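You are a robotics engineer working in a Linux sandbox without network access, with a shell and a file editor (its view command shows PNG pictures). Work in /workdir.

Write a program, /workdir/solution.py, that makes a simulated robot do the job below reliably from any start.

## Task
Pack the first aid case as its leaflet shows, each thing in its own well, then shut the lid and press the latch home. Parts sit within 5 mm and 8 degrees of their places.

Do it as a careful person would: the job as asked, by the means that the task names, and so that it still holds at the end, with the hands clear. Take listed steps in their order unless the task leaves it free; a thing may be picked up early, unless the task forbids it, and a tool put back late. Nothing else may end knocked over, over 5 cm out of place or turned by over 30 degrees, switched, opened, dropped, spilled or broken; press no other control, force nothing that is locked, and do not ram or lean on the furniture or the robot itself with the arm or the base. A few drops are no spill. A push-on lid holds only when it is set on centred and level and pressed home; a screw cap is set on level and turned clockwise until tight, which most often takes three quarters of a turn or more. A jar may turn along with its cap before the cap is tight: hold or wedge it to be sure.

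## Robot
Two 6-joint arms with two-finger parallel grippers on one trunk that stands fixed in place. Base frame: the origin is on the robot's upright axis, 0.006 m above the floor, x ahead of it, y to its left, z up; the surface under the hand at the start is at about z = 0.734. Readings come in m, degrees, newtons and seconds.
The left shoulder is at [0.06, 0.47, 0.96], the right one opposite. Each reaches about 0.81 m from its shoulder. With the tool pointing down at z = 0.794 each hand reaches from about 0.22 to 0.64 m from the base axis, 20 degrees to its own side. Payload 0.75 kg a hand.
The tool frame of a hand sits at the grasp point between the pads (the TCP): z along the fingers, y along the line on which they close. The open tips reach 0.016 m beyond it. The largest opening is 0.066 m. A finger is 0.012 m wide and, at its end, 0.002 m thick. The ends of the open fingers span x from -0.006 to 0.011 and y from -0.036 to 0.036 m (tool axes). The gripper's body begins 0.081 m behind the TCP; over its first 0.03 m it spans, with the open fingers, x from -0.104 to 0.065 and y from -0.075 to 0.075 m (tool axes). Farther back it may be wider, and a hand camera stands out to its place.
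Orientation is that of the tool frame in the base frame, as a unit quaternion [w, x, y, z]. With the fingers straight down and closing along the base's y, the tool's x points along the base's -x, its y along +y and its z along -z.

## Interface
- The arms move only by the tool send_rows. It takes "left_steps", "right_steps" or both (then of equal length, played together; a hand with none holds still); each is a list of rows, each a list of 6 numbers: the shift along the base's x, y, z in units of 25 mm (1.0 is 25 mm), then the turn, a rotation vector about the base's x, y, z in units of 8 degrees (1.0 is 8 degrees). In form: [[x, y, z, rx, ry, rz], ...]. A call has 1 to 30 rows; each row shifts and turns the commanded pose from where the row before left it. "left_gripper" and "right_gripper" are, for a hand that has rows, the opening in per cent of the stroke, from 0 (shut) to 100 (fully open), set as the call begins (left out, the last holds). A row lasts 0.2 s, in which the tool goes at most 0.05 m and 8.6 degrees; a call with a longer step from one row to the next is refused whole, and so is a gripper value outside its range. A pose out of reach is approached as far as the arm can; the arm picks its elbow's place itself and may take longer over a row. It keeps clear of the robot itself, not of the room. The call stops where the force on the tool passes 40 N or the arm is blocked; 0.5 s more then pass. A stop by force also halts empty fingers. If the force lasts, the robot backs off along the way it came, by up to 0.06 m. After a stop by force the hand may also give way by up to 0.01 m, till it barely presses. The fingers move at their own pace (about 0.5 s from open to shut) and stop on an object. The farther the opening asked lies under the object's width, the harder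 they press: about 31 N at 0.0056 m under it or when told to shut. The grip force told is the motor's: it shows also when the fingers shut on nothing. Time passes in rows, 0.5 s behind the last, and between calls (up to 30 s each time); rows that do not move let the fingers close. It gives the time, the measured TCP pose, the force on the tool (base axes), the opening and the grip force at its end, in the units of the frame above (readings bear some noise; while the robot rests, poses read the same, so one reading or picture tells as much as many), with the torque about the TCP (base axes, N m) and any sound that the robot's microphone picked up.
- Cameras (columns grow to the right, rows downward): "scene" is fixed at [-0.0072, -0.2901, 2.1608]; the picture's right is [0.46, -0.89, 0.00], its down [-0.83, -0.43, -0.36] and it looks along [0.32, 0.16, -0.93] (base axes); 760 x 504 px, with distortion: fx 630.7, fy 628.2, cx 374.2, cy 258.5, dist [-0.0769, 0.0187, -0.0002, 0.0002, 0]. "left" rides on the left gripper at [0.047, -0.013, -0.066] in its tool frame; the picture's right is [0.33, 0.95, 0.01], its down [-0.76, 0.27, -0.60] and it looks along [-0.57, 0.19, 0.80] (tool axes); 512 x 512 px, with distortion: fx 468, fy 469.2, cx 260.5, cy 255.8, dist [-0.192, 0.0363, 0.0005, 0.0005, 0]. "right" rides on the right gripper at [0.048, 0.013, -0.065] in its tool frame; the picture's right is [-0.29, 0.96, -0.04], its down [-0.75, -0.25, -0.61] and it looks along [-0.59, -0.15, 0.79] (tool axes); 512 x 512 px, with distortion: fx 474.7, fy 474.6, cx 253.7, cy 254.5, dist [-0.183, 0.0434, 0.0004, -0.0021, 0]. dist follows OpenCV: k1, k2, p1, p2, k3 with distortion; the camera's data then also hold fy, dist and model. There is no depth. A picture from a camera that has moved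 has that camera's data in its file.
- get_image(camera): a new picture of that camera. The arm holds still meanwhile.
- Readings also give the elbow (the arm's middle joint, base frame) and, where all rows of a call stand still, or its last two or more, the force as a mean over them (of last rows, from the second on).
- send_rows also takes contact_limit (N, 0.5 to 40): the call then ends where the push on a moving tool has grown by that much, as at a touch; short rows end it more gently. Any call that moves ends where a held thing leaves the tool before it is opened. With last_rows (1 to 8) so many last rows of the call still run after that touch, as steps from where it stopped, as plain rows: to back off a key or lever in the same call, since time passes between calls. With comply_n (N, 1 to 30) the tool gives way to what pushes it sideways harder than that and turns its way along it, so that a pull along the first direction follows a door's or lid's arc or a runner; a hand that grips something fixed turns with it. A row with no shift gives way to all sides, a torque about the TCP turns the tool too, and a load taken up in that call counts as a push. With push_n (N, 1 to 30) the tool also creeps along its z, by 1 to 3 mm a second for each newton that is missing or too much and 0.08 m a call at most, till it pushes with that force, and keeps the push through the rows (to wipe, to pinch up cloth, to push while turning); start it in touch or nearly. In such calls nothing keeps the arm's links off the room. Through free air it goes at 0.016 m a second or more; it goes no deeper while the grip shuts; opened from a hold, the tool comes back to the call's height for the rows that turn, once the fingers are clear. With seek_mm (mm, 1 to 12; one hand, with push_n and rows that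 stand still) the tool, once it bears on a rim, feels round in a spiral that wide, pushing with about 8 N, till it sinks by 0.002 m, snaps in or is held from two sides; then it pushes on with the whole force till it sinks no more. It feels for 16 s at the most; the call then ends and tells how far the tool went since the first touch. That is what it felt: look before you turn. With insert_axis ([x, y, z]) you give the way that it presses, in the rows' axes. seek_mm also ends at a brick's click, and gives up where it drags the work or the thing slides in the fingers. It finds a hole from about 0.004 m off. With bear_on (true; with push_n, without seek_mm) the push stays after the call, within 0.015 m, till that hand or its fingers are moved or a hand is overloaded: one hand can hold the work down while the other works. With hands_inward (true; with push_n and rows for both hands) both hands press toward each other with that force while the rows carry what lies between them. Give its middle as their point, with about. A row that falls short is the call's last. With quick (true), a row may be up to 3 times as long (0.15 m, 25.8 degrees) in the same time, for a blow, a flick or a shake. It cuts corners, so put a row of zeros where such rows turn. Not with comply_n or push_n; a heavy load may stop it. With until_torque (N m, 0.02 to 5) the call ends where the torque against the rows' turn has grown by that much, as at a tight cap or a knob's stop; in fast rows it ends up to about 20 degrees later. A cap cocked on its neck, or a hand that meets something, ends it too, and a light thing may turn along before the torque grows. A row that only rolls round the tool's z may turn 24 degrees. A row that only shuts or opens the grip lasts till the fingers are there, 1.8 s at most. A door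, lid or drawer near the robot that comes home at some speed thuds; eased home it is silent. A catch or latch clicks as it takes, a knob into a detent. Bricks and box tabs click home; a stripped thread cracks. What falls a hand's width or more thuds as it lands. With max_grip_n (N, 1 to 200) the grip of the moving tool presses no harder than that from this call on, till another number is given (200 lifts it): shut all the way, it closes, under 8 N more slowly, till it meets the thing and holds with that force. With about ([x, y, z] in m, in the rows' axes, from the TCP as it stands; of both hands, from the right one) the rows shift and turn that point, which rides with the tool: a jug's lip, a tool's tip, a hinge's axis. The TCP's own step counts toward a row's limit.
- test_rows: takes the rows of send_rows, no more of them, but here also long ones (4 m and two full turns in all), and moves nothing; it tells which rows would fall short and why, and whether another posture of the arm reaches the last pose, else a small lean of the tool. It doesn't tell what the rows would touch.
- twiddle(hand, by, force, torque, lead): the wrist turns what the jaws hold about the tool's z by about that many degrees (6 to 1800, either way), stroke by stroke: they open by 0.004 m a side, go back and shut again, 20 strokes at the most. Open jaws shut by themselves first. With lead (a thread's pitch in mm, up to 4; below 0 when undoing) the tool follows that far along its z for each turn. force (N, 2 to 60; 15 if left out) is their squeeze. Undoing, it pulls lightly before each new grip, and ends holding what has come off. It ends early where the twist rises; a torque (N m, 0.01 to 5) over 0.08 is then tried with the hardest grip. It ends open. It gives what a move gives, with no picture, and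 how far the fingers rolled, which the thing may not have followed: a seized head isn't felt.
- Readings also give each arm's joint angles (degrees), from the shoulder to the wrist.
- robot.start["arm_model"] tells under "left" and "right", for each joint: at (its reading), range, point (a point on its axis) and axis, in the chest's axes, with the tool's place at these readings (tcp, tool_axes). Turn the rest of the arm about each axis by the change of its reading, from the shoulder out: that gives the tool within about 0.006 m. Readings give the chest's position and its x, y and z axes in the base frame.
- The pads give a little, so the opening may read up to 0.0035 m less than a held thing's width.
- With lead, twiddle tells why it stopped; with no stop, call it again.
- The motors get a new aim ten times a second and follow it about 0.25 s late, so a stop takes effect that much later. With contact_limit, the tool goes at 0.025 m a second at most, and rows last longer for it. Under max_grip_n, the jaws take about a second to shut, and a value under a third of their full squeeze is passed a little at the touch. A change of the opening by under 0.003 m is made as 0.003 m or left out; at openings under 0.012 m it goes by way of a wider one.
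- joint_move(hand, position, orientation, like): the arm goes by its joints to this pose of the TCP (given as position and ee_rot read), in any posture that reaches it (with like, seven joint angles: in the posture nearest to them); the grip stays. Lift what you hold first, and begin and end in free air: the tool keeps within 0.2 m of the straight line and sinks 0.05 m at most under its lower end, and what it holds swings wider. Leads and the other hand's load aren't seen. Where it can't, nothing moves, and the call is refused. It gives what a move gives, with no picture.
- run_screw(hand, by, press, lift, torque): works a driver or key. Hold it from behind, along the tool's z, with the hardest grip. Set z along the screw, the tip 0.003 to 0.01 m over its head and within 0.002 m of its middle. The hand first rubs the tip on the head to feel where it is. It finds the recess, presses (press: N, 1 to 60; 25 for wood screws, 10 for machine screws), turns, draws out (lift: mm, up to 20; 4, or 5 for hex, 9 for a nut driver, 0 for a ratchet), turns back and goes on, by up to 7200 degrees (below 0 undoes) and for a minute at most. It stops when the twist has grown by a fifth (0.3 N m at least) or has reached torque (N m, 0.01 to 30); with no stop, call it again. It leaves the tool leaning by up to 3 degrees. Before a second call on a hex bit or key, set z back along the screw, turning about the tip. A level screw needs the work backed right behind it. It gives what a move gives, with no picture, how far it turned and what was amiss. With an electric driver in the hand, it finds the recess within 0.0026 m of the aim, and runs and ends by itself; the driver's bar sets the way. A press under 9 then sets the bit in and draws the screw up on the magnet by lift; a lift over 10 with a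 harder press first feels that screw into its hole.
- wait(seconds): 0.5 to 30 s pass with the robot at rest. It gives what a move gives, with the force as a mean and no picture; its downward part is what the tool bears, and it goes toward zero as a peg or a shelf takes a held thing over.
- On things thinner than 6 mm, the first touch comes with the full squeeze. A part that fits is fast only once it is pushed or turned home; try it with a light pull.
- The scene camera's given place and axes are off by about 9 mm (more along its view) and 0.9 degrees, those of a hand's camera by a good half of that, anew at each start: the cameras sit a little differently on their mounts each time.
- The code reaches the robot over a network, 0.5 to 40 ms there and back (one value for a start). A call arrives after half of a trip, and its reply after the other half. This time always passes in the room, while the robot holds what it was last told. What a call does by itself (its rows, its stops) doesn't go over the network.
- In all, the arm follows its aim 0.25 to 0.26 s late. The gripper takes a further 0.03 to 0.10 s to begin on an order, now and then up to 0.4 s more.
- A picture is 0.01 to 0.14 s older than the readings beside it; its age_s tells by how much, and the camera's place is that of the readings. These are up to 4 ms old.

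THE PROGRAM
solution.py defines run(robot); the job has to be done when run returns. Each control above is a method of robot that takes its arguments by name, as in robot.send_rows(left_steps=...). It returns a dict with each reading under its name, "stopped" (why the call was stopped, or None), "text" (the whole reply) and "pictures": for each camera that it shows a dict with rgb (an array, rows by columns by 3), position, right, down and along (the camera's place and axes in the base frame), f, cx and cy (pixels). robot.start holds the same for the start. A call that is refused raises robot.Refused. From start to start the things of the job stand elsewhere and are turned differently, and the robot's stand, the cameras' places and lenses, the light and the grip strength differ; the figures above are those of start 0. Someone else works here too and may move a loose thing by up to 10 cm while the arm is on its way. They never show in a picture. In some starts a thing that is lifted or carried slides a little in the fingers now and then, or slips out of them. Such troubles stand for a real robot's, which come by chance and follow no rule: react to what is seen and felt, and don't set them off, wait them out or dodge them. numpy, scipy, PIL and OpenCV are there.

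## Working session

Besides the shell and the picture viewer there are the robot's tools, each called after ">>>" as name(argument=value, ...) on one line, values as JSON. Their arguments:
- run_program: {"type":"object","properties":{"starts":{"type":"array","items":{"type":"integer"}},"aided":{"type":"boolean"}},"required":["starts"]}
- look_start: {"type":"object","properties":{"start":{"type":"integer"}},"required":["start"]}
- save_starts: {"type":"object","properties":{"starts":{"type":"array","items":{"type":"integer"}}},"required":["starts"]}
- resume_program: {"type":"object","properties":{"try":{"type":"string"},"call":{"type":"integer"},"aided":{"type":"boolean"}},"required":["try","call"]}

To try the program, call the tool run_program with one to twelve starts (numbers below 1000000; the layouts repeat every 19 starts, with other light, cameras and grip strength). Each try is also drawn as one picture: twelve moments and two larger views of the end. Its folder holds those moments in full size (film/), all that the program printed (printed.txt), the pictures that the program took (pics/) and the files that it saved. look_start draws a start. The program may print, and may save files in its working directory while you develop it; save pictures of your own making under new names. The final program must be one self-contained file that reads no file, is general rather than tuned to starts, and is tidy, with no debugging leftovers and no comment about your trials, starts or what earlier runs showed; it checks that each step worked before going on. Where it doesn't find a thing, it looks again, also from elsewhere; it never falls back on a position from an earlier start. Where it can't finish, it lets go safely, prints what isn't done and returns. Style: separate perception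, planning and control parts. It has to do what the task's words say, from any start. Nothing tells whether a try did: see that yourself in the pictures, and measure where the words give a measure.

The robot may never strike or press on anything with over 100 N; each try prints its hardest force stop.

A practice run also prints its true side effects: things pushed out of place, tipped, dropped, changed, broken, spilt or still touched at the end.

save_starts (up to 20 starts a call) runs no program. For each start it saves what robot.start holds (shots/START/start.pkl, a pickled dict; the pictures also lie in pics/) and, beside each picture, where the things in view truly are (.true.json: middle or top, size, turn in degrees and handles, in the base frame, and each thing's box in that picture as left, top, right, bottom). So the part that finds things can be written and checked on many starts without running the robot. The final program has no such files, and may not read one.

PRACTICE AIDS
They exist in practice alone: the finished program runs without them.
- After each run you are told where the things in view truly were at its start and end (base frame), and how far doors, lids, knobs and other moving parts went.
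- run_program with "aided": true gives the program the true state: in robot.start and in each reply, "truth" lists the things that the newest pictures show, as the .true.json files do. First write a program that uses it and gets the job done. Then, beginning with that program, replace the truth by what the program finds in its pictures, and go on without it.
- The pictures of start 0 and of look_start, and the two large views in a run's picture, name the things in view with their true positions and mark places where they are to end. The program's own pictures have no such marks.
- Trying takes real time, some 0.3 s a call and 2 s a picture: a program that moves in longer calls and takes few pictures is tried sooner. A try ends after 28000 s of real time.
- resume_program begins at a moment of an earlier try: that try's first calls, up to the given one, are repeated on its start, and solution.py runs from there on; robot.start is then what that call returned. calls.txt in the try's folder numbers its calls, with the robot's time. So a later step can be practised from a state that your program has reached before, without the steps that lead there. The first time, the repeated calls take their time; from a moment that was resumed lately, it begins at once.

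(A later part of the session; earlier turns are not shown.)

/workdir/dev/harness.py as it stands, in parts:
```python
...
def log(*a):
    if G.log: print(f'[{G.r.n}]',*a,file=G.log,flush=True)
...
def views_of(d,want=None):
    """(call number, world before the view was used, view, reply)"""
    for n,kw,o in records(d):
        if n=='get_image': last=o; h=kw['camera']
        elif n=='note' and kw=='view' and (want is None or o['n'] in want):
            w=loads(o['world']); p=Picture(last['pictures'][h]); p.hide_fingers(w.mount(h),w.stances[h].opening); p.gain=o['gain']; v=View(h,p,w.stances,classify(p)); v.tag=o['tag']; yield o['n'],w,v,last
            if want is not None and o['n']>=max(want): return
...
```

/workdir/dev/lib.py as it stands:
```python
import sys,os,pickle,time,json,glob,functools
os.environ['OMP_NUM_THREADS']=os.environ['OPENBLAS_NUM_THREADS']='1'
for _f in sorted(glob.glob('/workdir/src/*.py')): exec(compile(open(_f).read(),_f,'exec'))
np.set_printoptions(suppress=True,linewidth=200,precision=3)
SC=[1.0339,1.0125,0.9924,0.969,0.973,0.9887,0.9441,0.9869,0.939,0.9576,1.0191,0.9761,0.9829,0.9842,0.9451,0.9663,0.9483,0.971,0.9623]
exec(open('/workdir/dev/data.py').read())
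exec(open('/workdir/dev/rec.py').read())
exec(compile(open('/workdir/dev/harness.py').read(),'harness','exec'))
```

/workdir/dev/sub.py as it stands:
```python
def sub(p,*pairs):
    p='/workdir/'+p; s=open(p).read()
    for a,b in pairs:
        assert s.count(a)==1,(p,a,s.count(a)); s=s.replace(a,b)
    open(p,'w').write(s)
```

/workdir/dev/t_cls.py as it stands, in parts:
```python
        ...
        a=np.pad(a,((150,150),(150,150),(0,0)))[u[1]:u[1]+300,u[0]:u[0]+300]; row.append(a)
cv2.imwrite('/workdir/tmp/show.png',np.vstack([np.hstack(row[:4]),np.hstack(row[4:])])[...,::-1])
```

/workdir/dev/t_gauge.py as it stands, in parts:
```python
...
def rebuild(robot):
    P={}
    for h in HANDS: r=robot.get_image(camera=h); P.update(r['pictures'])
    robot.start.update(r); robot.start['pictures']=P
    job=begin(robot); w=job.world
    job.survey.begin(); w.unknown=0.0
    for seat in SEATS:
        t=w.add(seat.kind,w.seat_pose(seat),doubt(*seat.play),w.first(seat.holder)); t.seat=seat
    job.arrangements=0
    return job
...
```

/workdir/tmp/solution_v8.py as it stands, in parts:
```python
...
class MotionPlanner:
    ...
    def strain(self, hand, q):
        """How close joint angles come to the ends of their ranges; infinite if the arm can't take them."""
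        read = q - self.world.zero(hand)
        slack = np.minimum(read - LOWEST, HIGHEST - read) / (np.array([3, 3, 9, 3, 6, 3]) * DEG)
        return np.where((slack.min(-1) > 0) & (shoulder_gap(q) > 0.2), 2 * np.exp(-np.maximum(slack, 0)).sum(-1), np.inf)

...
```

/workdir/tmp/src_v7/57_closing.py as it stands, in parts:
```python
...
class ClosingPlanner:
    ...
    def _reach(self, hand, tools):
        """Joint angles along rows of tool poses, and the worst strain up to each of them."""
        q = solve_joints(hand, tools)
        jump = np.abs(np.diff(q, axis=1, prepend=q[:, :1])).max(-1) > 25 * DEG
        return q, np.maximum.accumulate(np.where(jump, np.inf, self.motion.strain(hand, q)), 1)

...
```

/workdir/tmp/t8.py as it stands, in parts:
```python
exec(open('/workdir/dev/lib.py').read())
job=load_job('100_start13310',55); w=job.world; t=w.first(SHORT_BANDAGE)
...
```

>>> run_program(starts=[15206,15213,15215,15216,15230], aided=true)

```text
start 15206: the program ran to its end; ended at 2004 s after 708 calls; force stops 0; side effects: none; picture: runs/102_start15206/film.png
truly, at the start (base frame, m): first aid case middle [0.47, -0.245, 0.781], turned -88.0 degrees; white dressing carton middle [0.467, -0.71, 0.752], turned 14.0 degrees; purple lozenge carton middle [0.364, -0.63, 0.759], turned 60.0 degrees; yellow plaster carton middle [0.321, 0.148, 0.772], turned -2.0 degrees; small saline bottle middle [0.331, -0.202, 0.791], turned -176.0 degrees; small antiseptic bottle middle [0.43, -0.025, 0.791], turned 87.0 degrees; red balm pot middle [0.352, -0.061, 0.757], turned 165.0 degrees; long crepe bandage middle [0.531, 0.251, 0.749]; long crepe bandage middle [0.625, 0.18, 0.749]; long crepe bandage middle [0.428, 0.067, 0.749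]; lift out tray middle [0.423, -0.518, 0.749], turned -65.0 degrees; short crepe bandage middle [0.551, -0.548, 0.747]; plaster tape reel middle [0.583, -0.151, 0.748], turned -160.0 degrees; plaster tape reel middle [0.635, 0.074, 0.748], turned -69.0 degrees; green latch middle [0.617, -0.241, 0.989], turned to 70.0 degrees (shut 0.0, open 80.0); case lid middle [0.603, -0.241, 0.895], turned to 110.0 degrees (shut 0.0, open 110.0)
truly, at the end (base frame, m): first aid case middle [0.375, -0.109, 0.781], turned -90.0 degrees; white dressing carton middle [0.372, -0.021, 0.757], turned 91.0 degrees; purple lozenge carton middle [0.403, -0.075, 0.764], turned -90.0 degrees; yellow plaster carton middle [0.373, -0.162, 0.777], turned -90.0 degrees; small saline bottle middle [0.409, -0.206, 0.796], turned -160.0 degrees; small antiseptic bottle middle [0.336, -0.206, 0.796], turned 13.0 degrees; red balm pot middle [0.339, -0.074, 0.762], turned 82.0 degrees; long crepe bandage middle [0.373, -0.124, 0.787]; long crepe bandage middle [0.323, -0.125, 0.787]; long crepe bandage middle [0.421, -0.124, 0.787]; lift out tray middle [0.373, -0.042, 0.81], turned -90.0 degrees; short crepe bandage middle [0.375, -0.079, 0.817]; plaster tape reel middle [0.336, -0.023, 0.813], turned -138.0 degrees; plaster tape reel middle [0.408, -0.024, 0.813], turned -45.0 degrees
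truly, parts that move: green latch turns from 0 (shut) to 80 (open) degrees: 70 at the start, -0 to 70 on the way, -0 at the end; case lid turns from 0 (shut) to 110 (open) degrees: 110 at the start, -0 to 110 on the way, -0 at the end; green case handle turns from 0 (shut) to 90 (open) degrees: 0 at the start, 0 to 0.1 on the way, -0 at the end
652 gauge est 0.3 1.0 -2.0 / 4.1 tray -1.4 0.9 0.6 TRUE short -0.1,2.0,5.2/7.1! tray -1.7,0.8,0.5/0.0
DONE | short -0.1,2.0,5.2/6.6! 708 673

start 15213: the program ran to its end; ended at 1844 s after 693 calls; force stops 0; side effects: none; picture: runs/102_start15213/film.png
truly, at the start (base frame, m): first aid case middle [0.518, 0.025, 0.797], turned -178.0 degrees; white dressing carton middle [0.389, -0.481, 0.767], turned -54.0 degrees; purple lozenge carton middle [0.366, -0.165, 0.774], turned 34.0 degrees; yellow plaster carton middle [0.529, -0.178, 0.787], turned 148.0 degrees; small saline bottle middle [0.285, 0.341, 0.807], turned 61.0 degrees; small antiseptic bottle middle [0.299, 0.045, 0.807], turned 121.0 degrees; red balm pot middle [0.653, -0.361, 0.771], turned 68.0 degrees; long crepe bandage middle [0.335, 0.169, 0.763]; long crepe bandage middle [0.389, 0.374, 0.763]; long crepe bandage middle [0.525, 0.402, 0.763]; lift out tray middle [0.372, -0.304, 0.763], turned -91.0 degrees; short crepe bandage middle [0.58, -0.271, 0.762]; plaster tape reel middle [0.438, 0.209, 0.763], turned 164.0 degrees; plaster tape reel middle [0.569, 0.236, 0.763], turned 134.0 degrees; green latch middle [0.523, -0.128, 1.013], turned to 70.0 degrees (shut 0.0, open 80.0); case lid middle [0.523, -0.114, 0.916], turned to 110.0 degrees (shut 0.0, open 110.0)
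truly, at the end (base frame, m): first aid case middle [0.413, -0.07, 0.797], turned -153.0 degrees; white dressing carton middle [0.493, -0.026, 0.772], turned 28.0 degrees; yellow plaster carton middle [0.361, -0.093, 0.793], turned 26.0 degrees; small saline bottle middle [0.337, -0.148, 0.813], turned -123.0 degrees; small antiseptic bottle middle [0.303, -0.08, 0.813], turned 29.0 degrees; red balm pot middle [0.428, -0.021, 0.777], turned 69.0 degrees; long crepe bandage middle [0.375, -0.031, 0.803]; long crepe bandage middle [0.422, -0.122, 0.803]; long crepe bandage middle [0.398, -0.075, 0.803]; lift out tray middle [0.473, -0.035, 0.827], turned -153.0 degrees; short crepe bandage middle [0.438, -0.054, 0.829]; plaster tape reel middle [0.508, -0.06, 0.83], turned 61.0 degrees; plaster tape reel middle [0.475, 0.006, 0.83], turned 177.0 degrees
truly, parts that move: green latch turns from 0 (shut) to 80 (open) degrees: 70 at the start, -0 to 70 on the way, -0 at the end; case lid turns from 0 (shut) to 110 (open) degrees: 110 at the start, -0 to 110 on the way, -0 at the end; green case handle turns from 0 (shut) to 90 (open) degrees: 0 at the start, 0 to 0.1 on the way, -0 at the end
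639 gauge est 2.0 1.2 -0.2 / 2.4 tray -1.2 -1.2 0.5 TRUE short 1.1,1.0,0.5/8.3! tray -1.2,-1.0,0.3/0.0
535:the short crepe bandage has shifted in the fingers@['place', 'inspect_load'] | DONE | short -26.4,257.5,-39.5/17.1! | short 1.1,1.0,0.5/8.3! 693 513

start 15215: the program ran to its end; ended at 1876 s after 724 calls; force stops 0; side effects: none; picture: runs/102_start15215/film.png
truly, at the start (base frame, m): first aid case middle [0.558, -0.021, 0.786], turned -80.0 degrees; white dressing carton middle [0.398, -0.338, 0.757], turned 99.0 degrees; purple lozenge carton middle [0.33, -0.03, 0.764], turned -13.0 degrees; yellow plaster carton middle [0.516, 0.164, 0.777], turned 126.0 degrees; small saline bottle middle [0.512, 0.406, 0.797], turned -160.0 degrees; small antiseptic bottle middle [0.358, 0.326, 0.797], turned -73.0 degrees; red balm pot middle [0.486, -0.292, 0.762], turned -32.0 degrees; long crepe bandage middle [0.594, 0.322, 0.754]; long crepe bandage middle [0.41, 0.068, 0.754]; long crepe bandage middle [0.43, 0.37, 0.754]; lift out tray middle [0.368, -0.194, 0.754], turned -109.0 degrees; short crepe bandage middle [0.425, 0.272, 0.752]; plaster tape reel middle [0.446, -0.501, 0.753], turned -155.0 degrees; plaster tape reel middle [0.604, -0.292, 0.753], turned -92.0 degrees; green latch middle [0.706, 0.006, 0.999], turned to 70.0 degrees (shut 0.0, open 80.0); case lid middle [0.692, 0.003, 0.904], turned to 110.0 degrees (shut 0.0, open 110.0)
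truly, at the end (base frame, m): first aid case middle [0.405, -0.043, 0.786], turned -103.0 degrees; white dressing carton middle [0.421, 0.043, 0.763], turned -103.0 degrees; yellow plaster carton middle [0.389, -0.095, 0.783], turned 77.0 degrees; small saline bottle middle [0.416, -0.149, 0.802], turned 62.0 degrees; small antiseptic bottle middle [0.341, -0.13, 0.802], turned 112.0 degrees; red balm pot middle [0.378, -0.001, 0.767], turned -75.0 degrees; long crepe bandage middle [0.4, -0.059, 0.793]; long crepe bandage middle [0.446, -0.07, 0.792]; long crepe bandage middle [0.35, -0.045, 0.792]; lift out tray middle [0.417, 0.024, 0.816], turned -103.0 degrees; short crepe bandage middle [0.409, -0.014, 0.818]; plaster tape reel middle [0.457, 0.034, 0.819], turned 14.0 degrees; plaster tape reel middle [0.386, 0.051, 0.819], turned -61.0 degrees
truly, parts that move: green latch turns from 0 (shut) to 80 (open) degrees: 70 at the start, -0 to 70 on the way, -0 at the end; case lid turns from 0 (shut) to 110 (open) degrees: 110 at the start, -0 to 110 on the way, -0 at the end; green case handle turns from 0 (shut) to 90 (open) degrees: 0 at the start, 0 to 0.1 on the way, -0 at the end
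668 gauge est 1.0 1.0 -1.6 / 2.1 tray -0.7 -0.9 0.7 TRUE short 0.9,0.8,-0.2/3.2 tray -1.1,-0.5,0.7/0.0
555:the short crepe bandage has shifted in the fingers@['place', 'inspect_load'] | DONE | short -281.6,-47.0,-35.2/87.6! 724 529

start 15216: the program ran to its end; ended at 2072 s after 765 calls; force stops 0; side effects: none; picture: runs/102_start15216/film.png
truly, at the start (base frame, m): first aid case middle [0.515, -0.041, 0.783], turned 4.0 degrees; white dressing carton middle [0.355, -0.528, 0.755], turned 4.0 degrees; purple lozenge carton middle [0.268, -0.502, 0.761], turned 180.0 degrees; yellow plaster carton middle [0.469, 0.212, 0.774], turned 108.0 degrees; small saline bottle middle [0.493, 0.135, 0.793], turned 74.0 degrees; small antiseptic bottle middle [0.639, 0.375, 0.793], turned 161.0 degrees; red balm pot middle [0.68, 0.171, 0.759], turned -15.0 degrees; long crepe bandage middle [0.325, 0.137, 0.751]; long crepe bandage middle [0.608, 0.257, 0.751]; long crepe bandage middle [0.503, 0.354, 0.751]; lift out tray middle [0.359, -0.284, 0.751], turned -8.0 degrees; short crepe bandage middle [0.378, 0.276, 0.749]; plaster tape reel middle [0.456, -0.333, 0.75], turned -41.0 degrees; plaster tape reel middle [0.533, -0.405, 0.75], turned 86.0 degrees; green latch middle [0.504, 0.106, 0.992], turned to 70.0 degrees (shut 0.0, open 80.0); case lid middle [0.505, 0.093, 0.898], turned to 110.0 degrees (shut 0.0, open 110.0)
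truly, at the end (base frame, m): first aid case middle [0.438, -0.002, 0.783], turned -18.0 degrees; yellow plaster carton middle [0.488, -0.021, 0.779], turned -18.0 degrees; small saline bottle middle [0.542, 0.0, 0.798], turned -79.0 degrees; small antiseptic bottle middle [0.517, -0.07, 0.798], turned -173.0 degrees; long crepe bandage middle [0.467, 0.037, 0.789]; long crepe bandage middle [0.438, -0.056, 0.789]; long crepe bandage middle [0.451, -0.01, 0.789]; lift out tray middle [0.375, 0.015, 0.812], turned -18.0 degrees; short crepe bandage middle [0.408, 0.002, 0.814]; plaster tape reel middle [0.346, -0.013, 0.815], turned -104.0 degrees; plaster tape reel middle [0.369, 0.055, 0.815], turned 78.0 degrees
truly, parts that move: green latch turns from 0 (shut) to 80 (open) degrees: 70 at the start, -0 to 70 on the way, -0 at the end; case lid turns from 0 (shut) to 110 (open) degrees: 110 at the start, -0 to 110 on the way, -0 at the end; green case handle turns from 0 (shut) to 90 (open) degrees: 0 at the start, 0 to 0.1 on the way, -0 at the end
604 before shove est -2.3 -2.3 4.0 / 23.6 tray 1.1 -1.0 0.6 TRUE short -1.6,-3.1,6.1/7.2! tray 0.1,0.5,0.1/0.0
686 gauge est -3.3 -4.1 0.2 / 2.6 tray 0.8 -1.0 0.4 TRUE short -2.2,-4.4,0.1/1.3! tray 0.1,0.5,0.1/0.0
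708 gauge est -2.1 -1.8 -1.1 / 1.3 tray 0.9 -1.0 0.4 TRUE short -1.9,-2.2,0.1/0.6 tray 0.1,0.5,0.1/0.0
DONE | short -2.2,-4.4,0.1/1.3! 765 606

start 15230: the program ran to its end; ended at 1904 s after 684 calls; force stops 0; side effects: none; picture: runs/102_start15230/film.png
truly, at the start (base frame, m): first aid case middle [0.47, 0.073, 0.786], turned -96.0 degrees; white dressing carton middle [0.594, -0.361, 0.757], turned 164.0 degrees; purple lozenge carton middle [0.451, 0.488, 0.764], turned -175.0 degrees; yellow plaster carton middle [0.617, 0.377, 0.777], turned -4.0 degrees; small saline bottle middle [0.417, 0.254, 0.797], turned -152.0 degrees; small antiseptic bottle middle [0.315, 0.436, 0.797], turned -73.0 degrees; red balm pot middle [0.537, -0.228, 0.761], turned 59.0 degrees; long crepe bandage middle [0.267, 0.13, 0.753]; long crepe bandage middle [0.492, 0.358, 0.753]; long crepe bandage middle [0.525, 0.306, 0.753]; lift out tray middle [0.38, -0.185, 0.753], turned -124.0 degrees; short crepe bandage middle [0.348, 0.347, 0.752]; plaster tape reel middle [0.559, -0.142, 0.753], turned 152.0 degrees; plaster tape reel middle [0.508, -0.166, 0.753], turned -91.0 degrees; green latch middle [0.621, 0.058, 1.001], turned to 70.0 degrees (shut 0.0, open 80.0); case lid middle [0.607, 0.059, 0.905], turned to 110.0 degrees (shut 0.0, open 110.0)
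truly, at the end (base frame, m): first aid case middle [0.375, 0.038, 0.786], turned -83.0 degrees; white dressing carton middle [0.363, 0.128, 0.762], turned 97.0 degrees; yellow plaster carton middle [0.379, -0.018, 0.782], turned 97.0 degrees; small saline bottle middle [0.422, -0.059, 0.802], turned -60.0 degrees; small antiseptic bottle middle [0.345, -0.068, 0.802], turned 34.0 degrees; red balm pot middle [0.336, 0.068, 0.767], turned -159.0 degrees; long crepe bandage middle [0.425, 0.028, 0.792]; long crepe bandage middle [0.375, 0.021, 0.792]; long crepe bandage middle [0.325, 0.015, 0.792]; lift out tray middle [0.365, 0.105, 0.816], turned -83.0 degrees; short crepe bandage middle [0.37, 0.067, 0.818]; plaster tape reel middle [0.328, 0.121, 0.82], turned 88.0 degrees; plaster tape reel middle [0.399, 0.127, 0.82], turned -121.0 degrees
truly, parts that move: green latch turns from 0 (shut) to 80 (open) degrees: 70 at the start, -0 to 70 on the way, -0 at the end; case lid turns from 0 (shut) to 110 (open) degrees: 110 at the start, -0 to 110 on the way, -0 at the end; green case handle turns from 0 (shut) to 90 (open) degrees: 0 at the start, 0 to 0.1 on the way, -0 at the end
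631 gauge est 0.0 0.8 0.8 / 0.5 tray -0.7 0.3 0.6 TRUE short -0.0,0.3,-0.3/0.1 tray -0.2,1.2,-0.0/0.0
578:the plaster tape reel is not where it should be@['seize', 'straddle'] | DONE | reel 1.4,72.1,1.1/0.0! 684 535
```

```bash
cd /workdir && cp tmp/solution_v8.py solution.py; awk '/MOVE short/{p=1} p' runs/102_start15206/log.txt | grep "release at\|suppose\|best_fit\|DONE\|MOVE\|PIC.*\(verify_seat\|gauge\)\|short.* sc" | cut -c1-150 | grep -n "" | sed -n '1,60p' | grep -v reel | head -50; grep "PIC.*gauge" runs/102_*/log.txt | cut -c1-60; grep -n "def fit_pose" -A48 src/30_edges.py
```

```text
1:[554] MOVE short r seat c9 grip (-10.3 0.0 -2.4 | 127.3 -0.0 127.3) cpu 551
2:[557]    short sc 0.53 col 0.99 sh 1.00 n 157 sur 1.6
3:[561]    short sc 0.52 col 1.00 sh 1.00 n 149 sur 1.5
4:[565]    short sc 0.36 col 0.97 sh 0.58 n 98 sur 1.4
5:[567]    short sc 0.45 col 0.96 sh 0.65 n 80 sur 4.2
6:[570]    short sc 0.50 col 0.99 sh 0.66 n 77 sur 0.5
7:[572]    short sc 0.44 col 0.97 sh 0.62 n 120 sur 0.3
8:[574]    short sc 0.42 col 0.99 sh 0.70 n 127 sur 2.1
9:[576]    short sc 0.40 col 0.99 sh 0.71 n 106 sur 1.6
10:[583]    short sc 0.54 col 0.98 sh 0.65 n 74 sur 2.0
11:[583]  release at 0.7 8.5 28.7 1.4 tilt 1.2
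12:[591] PIC r verify_seat look_with_either
13:[591]    suppose 1 0.27 0.3 -3.7 1.7 2.3
14:[591]    suppose 1 0.33 -3.5 -2.9 8.0 8.0
15:[591]    best_fit 1 0.40 0.1 3.7 -13.7 21.6
16:[593] PIC r verify_seat look_with_either
17:[593]    suppose 2 0.25 -0.3 -3.6 1.3 2.3
18:[593]    suppose 2 0.31 -3.0 -2.1 7.7 11.4
19:[593]    best_fit 2 0.33 -1.1 0.4 3.9 12.5
20:[595] PIC r verify_seat look_with_either
21:[595]    suppose 3 0.27 -0.5 -3.7 1.3 2.7
22:[595]    suppose 3 0.33 -2.0 -2.1 6.7 11.8
23:[595]    best_fit 3 0.38 -0.3 3.5 -5.0 29.2
24:[595]    short sc 0.35 col 0.93 sh 0.92 n 114 sur 2.4
25:[595] DONE short r seat c9 [-0.1 1.2 -1.7 / 3.6] TRUE short -0.1,2.0,5.2/6.6! ''
27:[615]  release at 0.8 -0.3 6.0 0.3 tilt 37.8
28:[621] PIC l verify_seat look_with_either
29:[621]    suppose 1 0.68 0.8 -0.2 1.0 0.3
30:[621]    suppose 1 0.67 1.0 -0.3 1.8 0.3
31:[621]    best_fit 1 0.68 1.1 -0.3 -5.0 0.2
34:[642]  release at 0.6 -0.4 11.5 0.1 tilt 38.6
35:[648] PIC r verify_seat look_with_either
36:[648]    suppose 1 0.52 -0.8 -0.6 1.0 0.3
37:[648]    suppose 1 0.53 -1.1 -0.3 2.0 0.8
38:[648]    best_fit 1 0.58 1.5 -9.8 -6.6 46.2
40:[650] PIC r gauge look_with_either
41:[650]    short sc 0.20 col 0.68 sh 1.00 n 141 sur 1.7
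42:[652] PIC r gauge look_with_either
43:[652]    short sc 0.29 col 0.95 sh 1.00 n 145 sur 0.4
runs/102_start15206/log.txt:[650] PIC r gauge look_with_eith
runs/102_start15206/log.txt:[652] PIC r gauge look_with_eith
runs/102_start15213/log.txt:[637] PIC r gauge look_with_eith
runs/102_start15213/log.txt:[639] PIC r gauge look_with_eith
runs/102_start15215/log.txt:[666] PIC r gauge look_with_eith
runs/102_start15215/log.txt:[668] PIC r gauge look_with_eith
runs/102_start15216/log.txt:[684] PIC l gauge look_with_eith
runs/102_start15216/log.txt:[686] PIC l gauge look_with_eith
runs/102_start15216/log.txt:[706] PIC l gauge look_with_eith
runs/102_start15216/log.txt:[708] PIC l gauge look_with_eith
runs/102_start15230/log.txt:[628] PIC l gauge look_with_eith
runs/102_start15230/log.txt:[631] PIC l gauge look_with_eith
191:def fit_pose(picture, shape, believed, spread, others, up):
192-    """Fits a shape to a picture; gives None where too little of it is in view."""
193-    random, pose = np.random.default_rng(0), believed
194-    for stage in range(4):
195-        mean = to_step(inverse(pose) @ believed)
196-        narrow = (1.0, 0.25, 0.0, 0.0)[stage]
197-        match = EdgeMatch(picture, shape, pose, others, up, spread * narrow, 250 if narrow else 600)
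198-        if match.count < 8:
199-            return None
200-        step = np.zeros(6)
201-        if match.doubt > 1.0:
202-            step = match.explore(mean * (stage == 0), spread * narrow, random)
203-        step = match.refine(step, mean, spread)
204-        if stage < 3:
205-            pose = pose @ to_pose(step)
206-    match.about, match.pose = pose, pose @ to_pose(step)
207-    match.surprise = np.linalg.norm(np.linalg.solve(spread, step - mean))
208-    return match
209-
210-
```

```bash
cd /workdir && cat > tmp/t9.py <<'E'
exec(open('/workdir/dev/lib.py').read())
ims=[]
for d,ns in (('102_start15206',[591,593,595,650,652]),('102_start15213',[637,639]),('102_start15215',[666]),('102_start15216',[708]),('102_start15230',[631])):
    for n,w,v,r in views_of(d,ns):
        im=cv2.resize(r['pictures'][v.hand]['rgb'][...,::-1],(320,320),interpolation=cv2.INTER_AREA); cv2.putText(im,f'{d[-5:]} {n}',(3,14),0,.5,(0,0,255)); ims.append(im)
cv2.imwrite('/workdir/tmp/show.png',np.vstack([np.hstack(ims[i:i+5]) for i in (0,5)]))
E
python3 tmp/t9.py; python3 - <<'E'
import glob,re
for f in sorted(glob.glob('/workdir/runs/*/log.txt')):
    if int(f.split('/')[-2][:3])<59: continue
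    L=open(f).read().split('\n')
    for i,l in enumerate(L):
        if 'MOVE short' in l and 'seat' in l and ' c0 ' not in l and ' c1 ' not in l:
            out=[]
            for m in L[i+1:i+400]:
                if 'DONE' in m: out.append(m.split('TRUE short')[-1][:24]); break
                if ' suppose ' in m or 'best_fit' in m: out.append(m.split()[3]+(' |' if 'best_fit' in m else ''))
            if len(out)>3: print(f.split('/')[-2],' '.join(out)[:190])
E
```

```text
065_start5700 0.42 0.43 0.44 |  -0.4,1.7,0.8/0.0 ''
065_start5701 0.47 0.45 0.47 |  0.0,-1.1,1.1/6.8! ''
065_start5702 0.46 0.45 0.46 |  -0.9,1.0,0.4/1.1 ''
065_start5703 0.48 0.48 0.48 |  0.2,0.3,0.8/4.1 ''
065_start5706 0.49 0.49 0.49 |  -0.9,-3.8,-0.8/0.5 ''
065_start5707 0.44 0.44 0.44 | 0.51 0.30 0.51 |  1.7,-0.3,-0.5/0.7 ''
065_start5718 0.46 0.46 0.47 |  1.2,3.7,0.9/1.0 ''
102_start15206 0.27 0.33 0.40 | 0.25 0.31 0.33 | 0.27 0.33 0.38 |  -0.1,2.0,5.2/6.6! ''
102_start15213 0.40 0.40 0.42 |  1.1,1.0,0.5/8.3! ''
102_start15215 0.41 0.45 0.47 |  0.9,0.8,-0.2/3.4 ''
102_start15216 0.24 0.26 0.39 | 0.27 0.24 0.36 | 0.27 0.22 0.40 | 0.41 0.41 0.42 |  -2.2,-4.4,0.1/1.3! ''
102_start15230 0.50 0.50 0.50 |  1.0,0.2,-0.3/0.1 ''
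```

View /workdir/tmp/show.png

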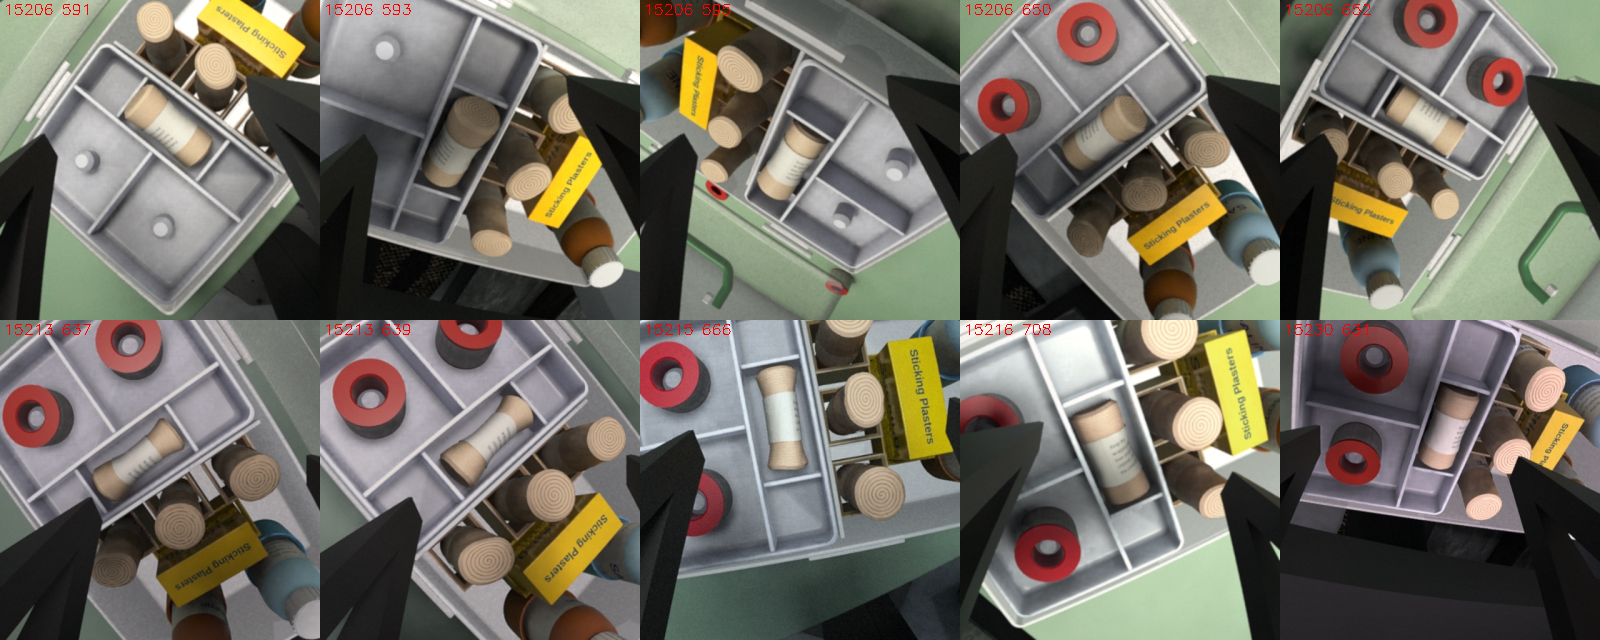

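```bash
cd /workdir && grep -n "SHORT_BANDAGE" src/*.py | head -20 && grep -n "class Seat" -A32 src/20_things.py && grep -n "def verify_seat" -A60 src/70_job.py
```

```text
src/20_things.py:211:SHORT_BANDAGE = bandage("short crepe bandage", 13.9, 29.6, [(0, 0.0), (10, 12.0), (20, 16.0)], (5,), facets=180,
src/20_things.py:266:    [Seat(SHORT_BANDAGE, TRAY, (39.3, 0, 3), 24.6, (6,), (9, 12, 15, 18, 22, 26), fall=0.35, facing=np.pi / 2,
217:class Seat:
218-    """Where a thing belongs in its holder, and the ways in which it may be let go there."""
219-    kind: Kind
220-    holder: Kind
221-    foot: tuple  # the middle of its underside
222-    depth: float  # how far its well or peg guides it
223-    leans: tuple = ()  # degrees that it may still lean when let go
224-    gaps: tuple = (0,)  # how far above the bottom it may be let go
225-    fall: float = 0.1  # the cost of each mm of that
226-    rest: int = 0
227-    facing: float = 0.0
228-    play: tuple = (1, 1, 0.7, 1, 1, 2)  # mm and degrees
229-    sidestep: float = 0.0  # mm along the holder's x, once past its rim, to clear a lower wall
230-    proof: float = 0.27  # the share of its edges that must show there
231-    ends: float = 0.0  # where the well is a loose fit: the height at which fingertips can centre it by its ends
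232-
233-    @property
234-    def pose(self):
235-        return shift(*np.array(self.foot) * MM) @ turn(2, self.facing) @ self.kind.rests[self.rest]
236-
237-    def takes(self, pose, ideal):
238-        """Whether a thing at this pose can only be in the seat."""
239-        miss = (pose - ideal)[:3, 3] / MM
240-        return (np.hypot(*miss[:2]) < 2 + 2.5 * self.play[0] and abs(miss[2]) < 2.5 + 0.15 * self.depth
241-                and twist(self.kind, pose, ideal) < (2 + 2.3 * max(self.play[3:])) * DEG)
242-
243-    def releases(self):
244-        """Poses in the holder and their costs."""
245-        tips = [(0, 0)] + list(itertools.product(self.leans, np.arange(0, 360, 45 if self.kind.round else 90)))
246-        foot, rows = shift(*np.array(self.foot) * MM), []
247-        for (lean, towards), gap in itertools.product(tips, self.gaps):
248-            tip = turn(2, towards * DEG) @ turn(1, lean * DEG) @ turn(2, -towards * DEG)
249-            pose = foot @ tip @ inverse(foot) @ self.pose
530:    def verify_seat(self, hand, thing, seat):
531-        """Weigh, in one view or more, whether the thing sits in its seat or askew."""
532-        world, views = self.world, []
533-        ideal, thing.seat, thing.astray = scaled(seat.pose, world.scale), None, False
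534-        for _ in range(3):
535-            view = self.hands.look_with_either(hand, world.points(thing), 0.14 + 1.5 * thing.kind.shape.reach, slant=(10, 45),
536-                                               unlike=[world.camera(view)[:3, 3] for view in views])
537-            if not view:
538-                break
539-            views.append(view)
540-            related = self.review(view, thing.holder) or len(views) > 1
541-            seated, _ = self.eyes.suppose(views, thing, ideal, doubt(*seat.play))
542-            free, pose = self.eyes.suppose(views, thing, ideal, ASKEW)
543-            rival = self.eyes.best_fit(views, thing, shift(z=7 * MM) @ ideal, ASKEW)
544-            allowance = 0.8 if seat.takes(pose, ideal) or len(views) > 1 else 1
545-            if related and seated > max(seat.proof, allowance * free, 0.72 * rival[0]):
546-                world.put(thing, world.seat_pose(seat), doubt(*seat.play), thing.holder)
547-                self.eyes.confirm(view, thing)
548-                thing.seat = seat
549-                return
550-        if not views:
551-            raise lost(thing)
552-        free, pose = rival if rival[0] > 1.15 * free else (free, pose)
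553-        close = seat.takes(pose, ideal)
554-        if free < (0.8 * seat.proof if close else 0.35):
555-            raise lost(thing)
556-        world.put(thing, world.holder_pose(seat) @ pose, doubt(1, 1, 1, 1, 1, 1), thing.holder)
557-        if not close:
558-            raise Setback(f"the {thing.kind.name} sits askew")
559-        thing.seat = seat
560-
561-    def free(self, hand):
562-        """After a setback: put down what the hand holds, and bring it out into the open."""
563-        world, hands, thing = self.world, self.hands, self.world.load(hand)
564-        width = self.widths[hand]
565-        if thing:
566-            self.inspect_load(hand)
567-            move = Move(thing, hand, None, None, width, self.planner.resting_place(thing, width), 0.0)
568-            if move.goal is None:
569-                self.abandon(hand)
570-                raise lost(thing)
571-            self.place(move)
572-            return self.verify(move)
573-        astray = [thing for thing in world.things if thing.astray and thing.kind is not CASE]
574-        obstacles = Obstacles.around(world, astray)
575-        if hands.arms[hand].gripped is not None:
576-            hands.grip(hand, hands.motion.opening(hand, obstacles, world.tool(hand), width + np.array([16, 12, 8]) * MM))
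577-        if obstacles.clearance(Body.now(world, hand), world.joints(hand)[None])[0] < 0.015:
578-            hands.withdraw(hand, astray)
579-
580-    def abandon(self, hand):
581-        """The last resort: lower the held thing till it touches something, and let go of it there."""
582-        world, hands, thing, above = self.world, self.hands, self.world.load(hand), self.world.tool(hand)
583-        with suppress(Setback):
584-            hands.slide(hand, shift(z=world.table - world.points(thing)[:, 2].min()) @ above,
585-                        0.005, learning=0.0, contact_limit=20)
586-        hands.grip(hand, self.widths[hand] + 16 * MM)
587-        world.put(thing, world.pose(thing), TUMBLED)
588-        hands.slide(hand, above)
589-
590-    def carry_out(self, move):
```

```bash
cd /workdir && sed -n 78,95p src/57_closing.py && grep -n "Seat(" src/20_things.py
```

```text
        turns = to_pose(np.pad(Rotation.random(20000, self.motion.random).as_rotvec(), ((0, 0), (3, 0))))
        tips, roots = (carry(turns, np.vstack([finger_points(side, 0.0, [z])[0] for side in (-1, 1)])) for z in (16, -20))
        lead = (tips @ push).max(1) - (roots @ push).max(1)
        apt = np.flatnonzero((3 * MM < lead) & (lead < most_lead) & (turns[:, 2, 2] < -0.4))[:900]
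        turns, tips = turns[apt], tips[apt]
        weights = np.exp(tips @ push / MM)[..., None]
        foremost = (weights * tips).sum(1)[:, None] / weights.sum(1)[:, None]
        offsets = np.vstack([points, points[-1] + DEEPEST * push]) * world.scale - foremost
        tools = world.within(CASE, np.eye(4)) @ shift(*np.moveaxis(offsets, -1, 0)) @ turns[:, None]
        q, strain = self._reach(hand, tools)
        costs = 3 * strain[:, -1] + 6 * (1 - turns[:, :3, 2] @ unit(push - 0.5 * Z))
        order = np.argsort(costs)[:np.isfinite(costs).sum()]
        clear = solve_joints(hand, shift(*world.within(CASE, np.eye(4))[:3, :3] @ push * -0.008 * (not touched))
                             @ tools[order, -2])
        costs[order] += tightness(Obstacles.around(world, touched, extra=extra).clearance(body, clear) - MM)
        for k in np.argsort(costs)[:min(np.isfinite(costs).sum(), 20)]:
            entry = self.motion.way_out(body, Obstacles.around(world), tools[k, 0])
            if entry is not None:
257:    [Seat(WHITE_CARTON, CASE, (-91.8, 0, FLOOR), 14.7, (4, 8, 12), (0, 8, 17, 26, 35), proof=0.5),
258:     Seat(PURPLE_CARTON, CASE, (-36.6, 32.6, FLOOR), 14.7, (4, 8), (0, 8, 17, 26), proof=0.4),
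259:     Seat(POT, CASE, (-36.6, -34.6, FLOOR), 14.7, (4, 8), (0, 8, 17, 26))],
260:    [Seat(YELLOW_CARTON, CASE, (57.3, 0, FLOOR), 33.6, (3,), (2, 10, 18), proof=0.38)],
261:    [Seat(LONG_BANDAGE, CASE, (16.75, y, FLOOR), 43.7, (), (5, 13, 24), rest=1, play=(2.2, 2.2, 1, 3, 3, 2))
263:    [Seat(SALINE, CASE, (103.75, 39.5, FLOOR), 38.7, (), (1, 10)),
264:     Seat(ANTISEPTIC, CASE, (103.75, -39.5, FLOOR), 38.7, (), (1, 10))],
265:    [Seat(TRAY, CASE, (-69.2, 0, LEDGE), RIM - LEDGE, play=(1, 1, 0.7, 0.6, 0.6, 0.7), sidestep=-2, proof=0.58)],
266:    [Seat(SHORT_BANDAGE, TRAY, (39.3, 0, 3), 24.6, (6,), (9, 12, 15, 18, 22, 26), fall=0.35, facing=np.pi / 2,
268:     *(Seat(REEL, TRAY, (-19.7, y, 3), 18.1, (), (1, 6, 12), proof=0.35) for y in (37.6, -37.6))],
```

```bash
cd /workdir && sed -n 264,270p src/20_things.py && sed -n 588,680p src/70_job.py && cat src/90_run.py
```

```text
     Seat(ANTISEPTIC, CASE, (103.75, -39.5, FLOOR), 38.7, (), (1, 10))],
    [Seat(TRAY, CASE, (-69.2, 0, LEDGE), RIM - LEDGE, play=(1, 1, 0.7, 0.6, 0.6, 0.7), sidestep=-2, proof=0.58)],
    [Seat(SHORT_BANDAGE, TRAY, (39.3, 0, 3), 24.6, (6,), (9, 12, 15, 18, 22, 26), fall=0.35, facing=np.pi / 2,
          play=(3, 3, 1, 1, 1, 4), ends=25.2),
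     *(Seat(REEL, TRAY, (-19.7, y, 3), 18.1, (), (1, 6, 12), proof=0.35) for y in (37.6, -37.6))],
)
TRAY_SEAT = STEPS[4][0]
        hands.slide(hand, above)

    def carry_out(self, move):
        if move.thing.kind is CASE:
            self.slide_case(move)
        else:
            self.pick(move)
            self.place(move)
        if not isinstance(move.goal, Seat):
            return self.verify(move)
        if move.goal.ends:
            with suppress(Setback):
                return self.verify_seat(move.hand, move.thing, move.goal)
            self.shove_in(move.thing, move.goal)
        self.verify_seat(move.hand, move.thing, move.goal)


PATIENCE, MOST_MOVES = 25, 70  # how many setbacks the job puts up with, and how many moves of things


class Job:
    def __init__(self, robot):
        self.world = world = World(robot.start)
        eyes, motion = Eyes(robot, world), MotionPlanner(world)
        finder, closing = Finder(world, eyes), ClosingPlanner(world, motion)
        self.planner = PackingPlanner(world, motion)
        self.case_planner = CasePlanner(world, self.planner, closing)
        self.hands = Hands(robot, world, motion, eyes)
        self.survey = Survey(world, self.hands, eyes, finder)
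        self.packer = Packer(world, self.hands, eyes, self.planner)
        self.closer = Closer(world, self.hands, eyes, finder, closing)
        self.arrangements = 2  # how often the case may still be slid before the packing begins
        self.leeways = [3.0, 3.7, 4.3, 5.0]  # how many mm off its place a loosely fitting thing may lie, check by check
        self.moves_made, self.closed = 0, False
        self.troubles = (Setback, robot.Refused, ArithmeticError, LookupError, ValueError)

    def carry_out(self, moves):
        for move in moves:
            if self.moves_made == MOST_MOVES:
                raise Setback("the work gets no further", PATIENCE)
            self.moves_made += 1
            self.packer.carry_out(move)

    def make_room(self, urgent):
        moves = self.case_planner.moves(urgent)
        if not moves:
            for thing in self.world.loose():  # perhaps it doesn't lie as believed
                thing.astray = any(seat in urgent and seat.kind is thing.kind for seat in SEATS)
            raise Setback("no hand can get at the next piece of work", 4)
        self.carry_out(moves)

    def centre(self, thing):
        while self.leeways:
            leeway = self.leeways.pop(0)
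            self.packer.gauge(thing)
            if self.planner.centred(thing, leeway):
                self.leeways.clear()
            elif not self.leeways:
                print(f"Not done: centring the {thing.kind.name} in its well.")
            elif move := self.planner.centring_move(thing):
                self.packer.centre(move, thing)

    def work(self):
        """Put right what a setback has left, and do the rest of the job."""
        for hand in HANDS:
            self.packer.free(hand)
        self.survey.take_stock()
        while self.arrangements:
            moves = self.case_planner.moves()
            self.carry_out(moves)
            self.arrangements = (self.arrangements - 1) * bool(moves)
        while not all(self.world.filled(seat) for seat in SEATS):
            if move := self.planner.packing_move() or self.planner.freeing_move():
                self.carry_out([move])
            else:
                self.make_room(self.planner.pairs())
        self.centre(next(thing for thing in self.world.things if thing.seat and thing.seat.ends))
        while not self.closed:
            self.closed = self.closer.close()
            if not self.closed:
                self.make_room([LID])
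        for hand in HANDS:
            self.hands.park(hand)

    def give_up(self):
        """Put down what the hands hold, clear them and tell what is left."""
        for attempt, hand in itertools.product(range(4), HANDS):
            with suppress(*self.troubles):
                if attempt > 1 and self.world.load(hand):
                    self.packer.abandon(hand)
                self.packer.free(hand)
                self.hands.park(hand)
        left = [f"packing the {seat.kind.name}" for seat in SEATS if not self.world.filled(seat)]
        left += ["shutting the lid"] * bool(self.world.lid > 4 * DEG) + ["pressing the latch home"] * (not self.closed)
        print(f"Not done: {', '.join(left) or 'parking the hands'}.")


def run(robot):
    job, patience = Job(robot), PATIENCE
    while patience > 0:
        try:
            job.work()
            print("The case is packed, shut and latched.")
            return
        except job.troubles as trouble:
            patience -= trouble.gravity if isinstance(trouble, Setback) else 4
            print(f"Setback: {trouble}.")
    job.give_up()
```

```bash
cd /workdir && python3 - <<'E'
exec(open('dev/sub.py').read())
sub('src/20_things.py',("play=(3, 3, 1, 1, 1, 4), ends=25.2)","play=(3, 3, 1, 1, 1, 4), proof=0.33, ends=25.2)"))
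sub('src/57_closing.py',("        q, strain = self._reach(hand, tools)\n        costs = 3 * strain[:, -1] + 6","        _, strain = self._reach(hand, tools)\n        costs = 3 * strain[:, -1] + 6"))
E
cat src/*.py > solution.py && awk 'length>130' src/*.py; python3 -c "import solution; print('ok')" && cp solution.py tmp/solution_v8.py && wc -l solution.py && grep -n "def shove_in" -A28 src/70_job.py; python3 -m pyflakes solution.py 2>/dev/null | head
```

```text
ok
3436 solution.py
356:    def shove_in(self, thing, seat):
357-        """Push a thing that may have landed with either end on the wall of its well, so that it falls in."""
358-        world, hands = self.world, self.hands
359-        world.put(thing, world.seat_pose(seat), ASKEW, thing.holder)
360-        thing.astray = True
361-        for side in (-1, 1):
362-            if move := self.planner.shoving_move(thing, seat, side):
363-                self.straddle(move)
364-                start, end = world.pose(move.thing) @ np.array([move.grip, move.held])
365-                hands.settle(move.hand, end, 1.3 * MM)
366-                hands.slide(move.hand, shift(z=8 * MM) @ start, 0.012)
367-                hands.withdraw(move.hand)
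368-
369-    def pick(self, move):
370-        world, hand, thing = self.world, move.hand, move.thing
371-        thing.tried += (world.pose(thing) @ move.grip,)
372-        self.seize(move, thing.kind.squeeze)
373-        slip = to_step(inverse(world.tool(hand)) @ world.pose(thing) @ move.held) * [1, 0, 1, 0, 1, 0]
374-        world.put(thing, world.tool(hand) @ to_pose(slip) @ inverse(move.held), IN_GRIP * (1 + thing.kind.soft), hand)
375-        thing.seat, thing.tried = None, ()
376-
377-    def slide_case(self, move):
378-        world, hands, hand, case = self.world, self.hands, move.hand, move.thing
379-        self.seize(move, 15.0 if move.width > WEDGED else CASE.squeeze)  # a hard grip aslant would tip it
380-        grip, before = inverse(world.pose(case)) @ world.tool(hand), world.pose(case)
381-        try:
382-            hands.slide(hand, shift(z=-MM) @ move.goal @ shift(z=(before - move.goal)[2, 3]) @ grip, 0.008, learning=0.0)
383-        finally:
384-            hands.grip(hand, move.width + PICK_PLAY)
```

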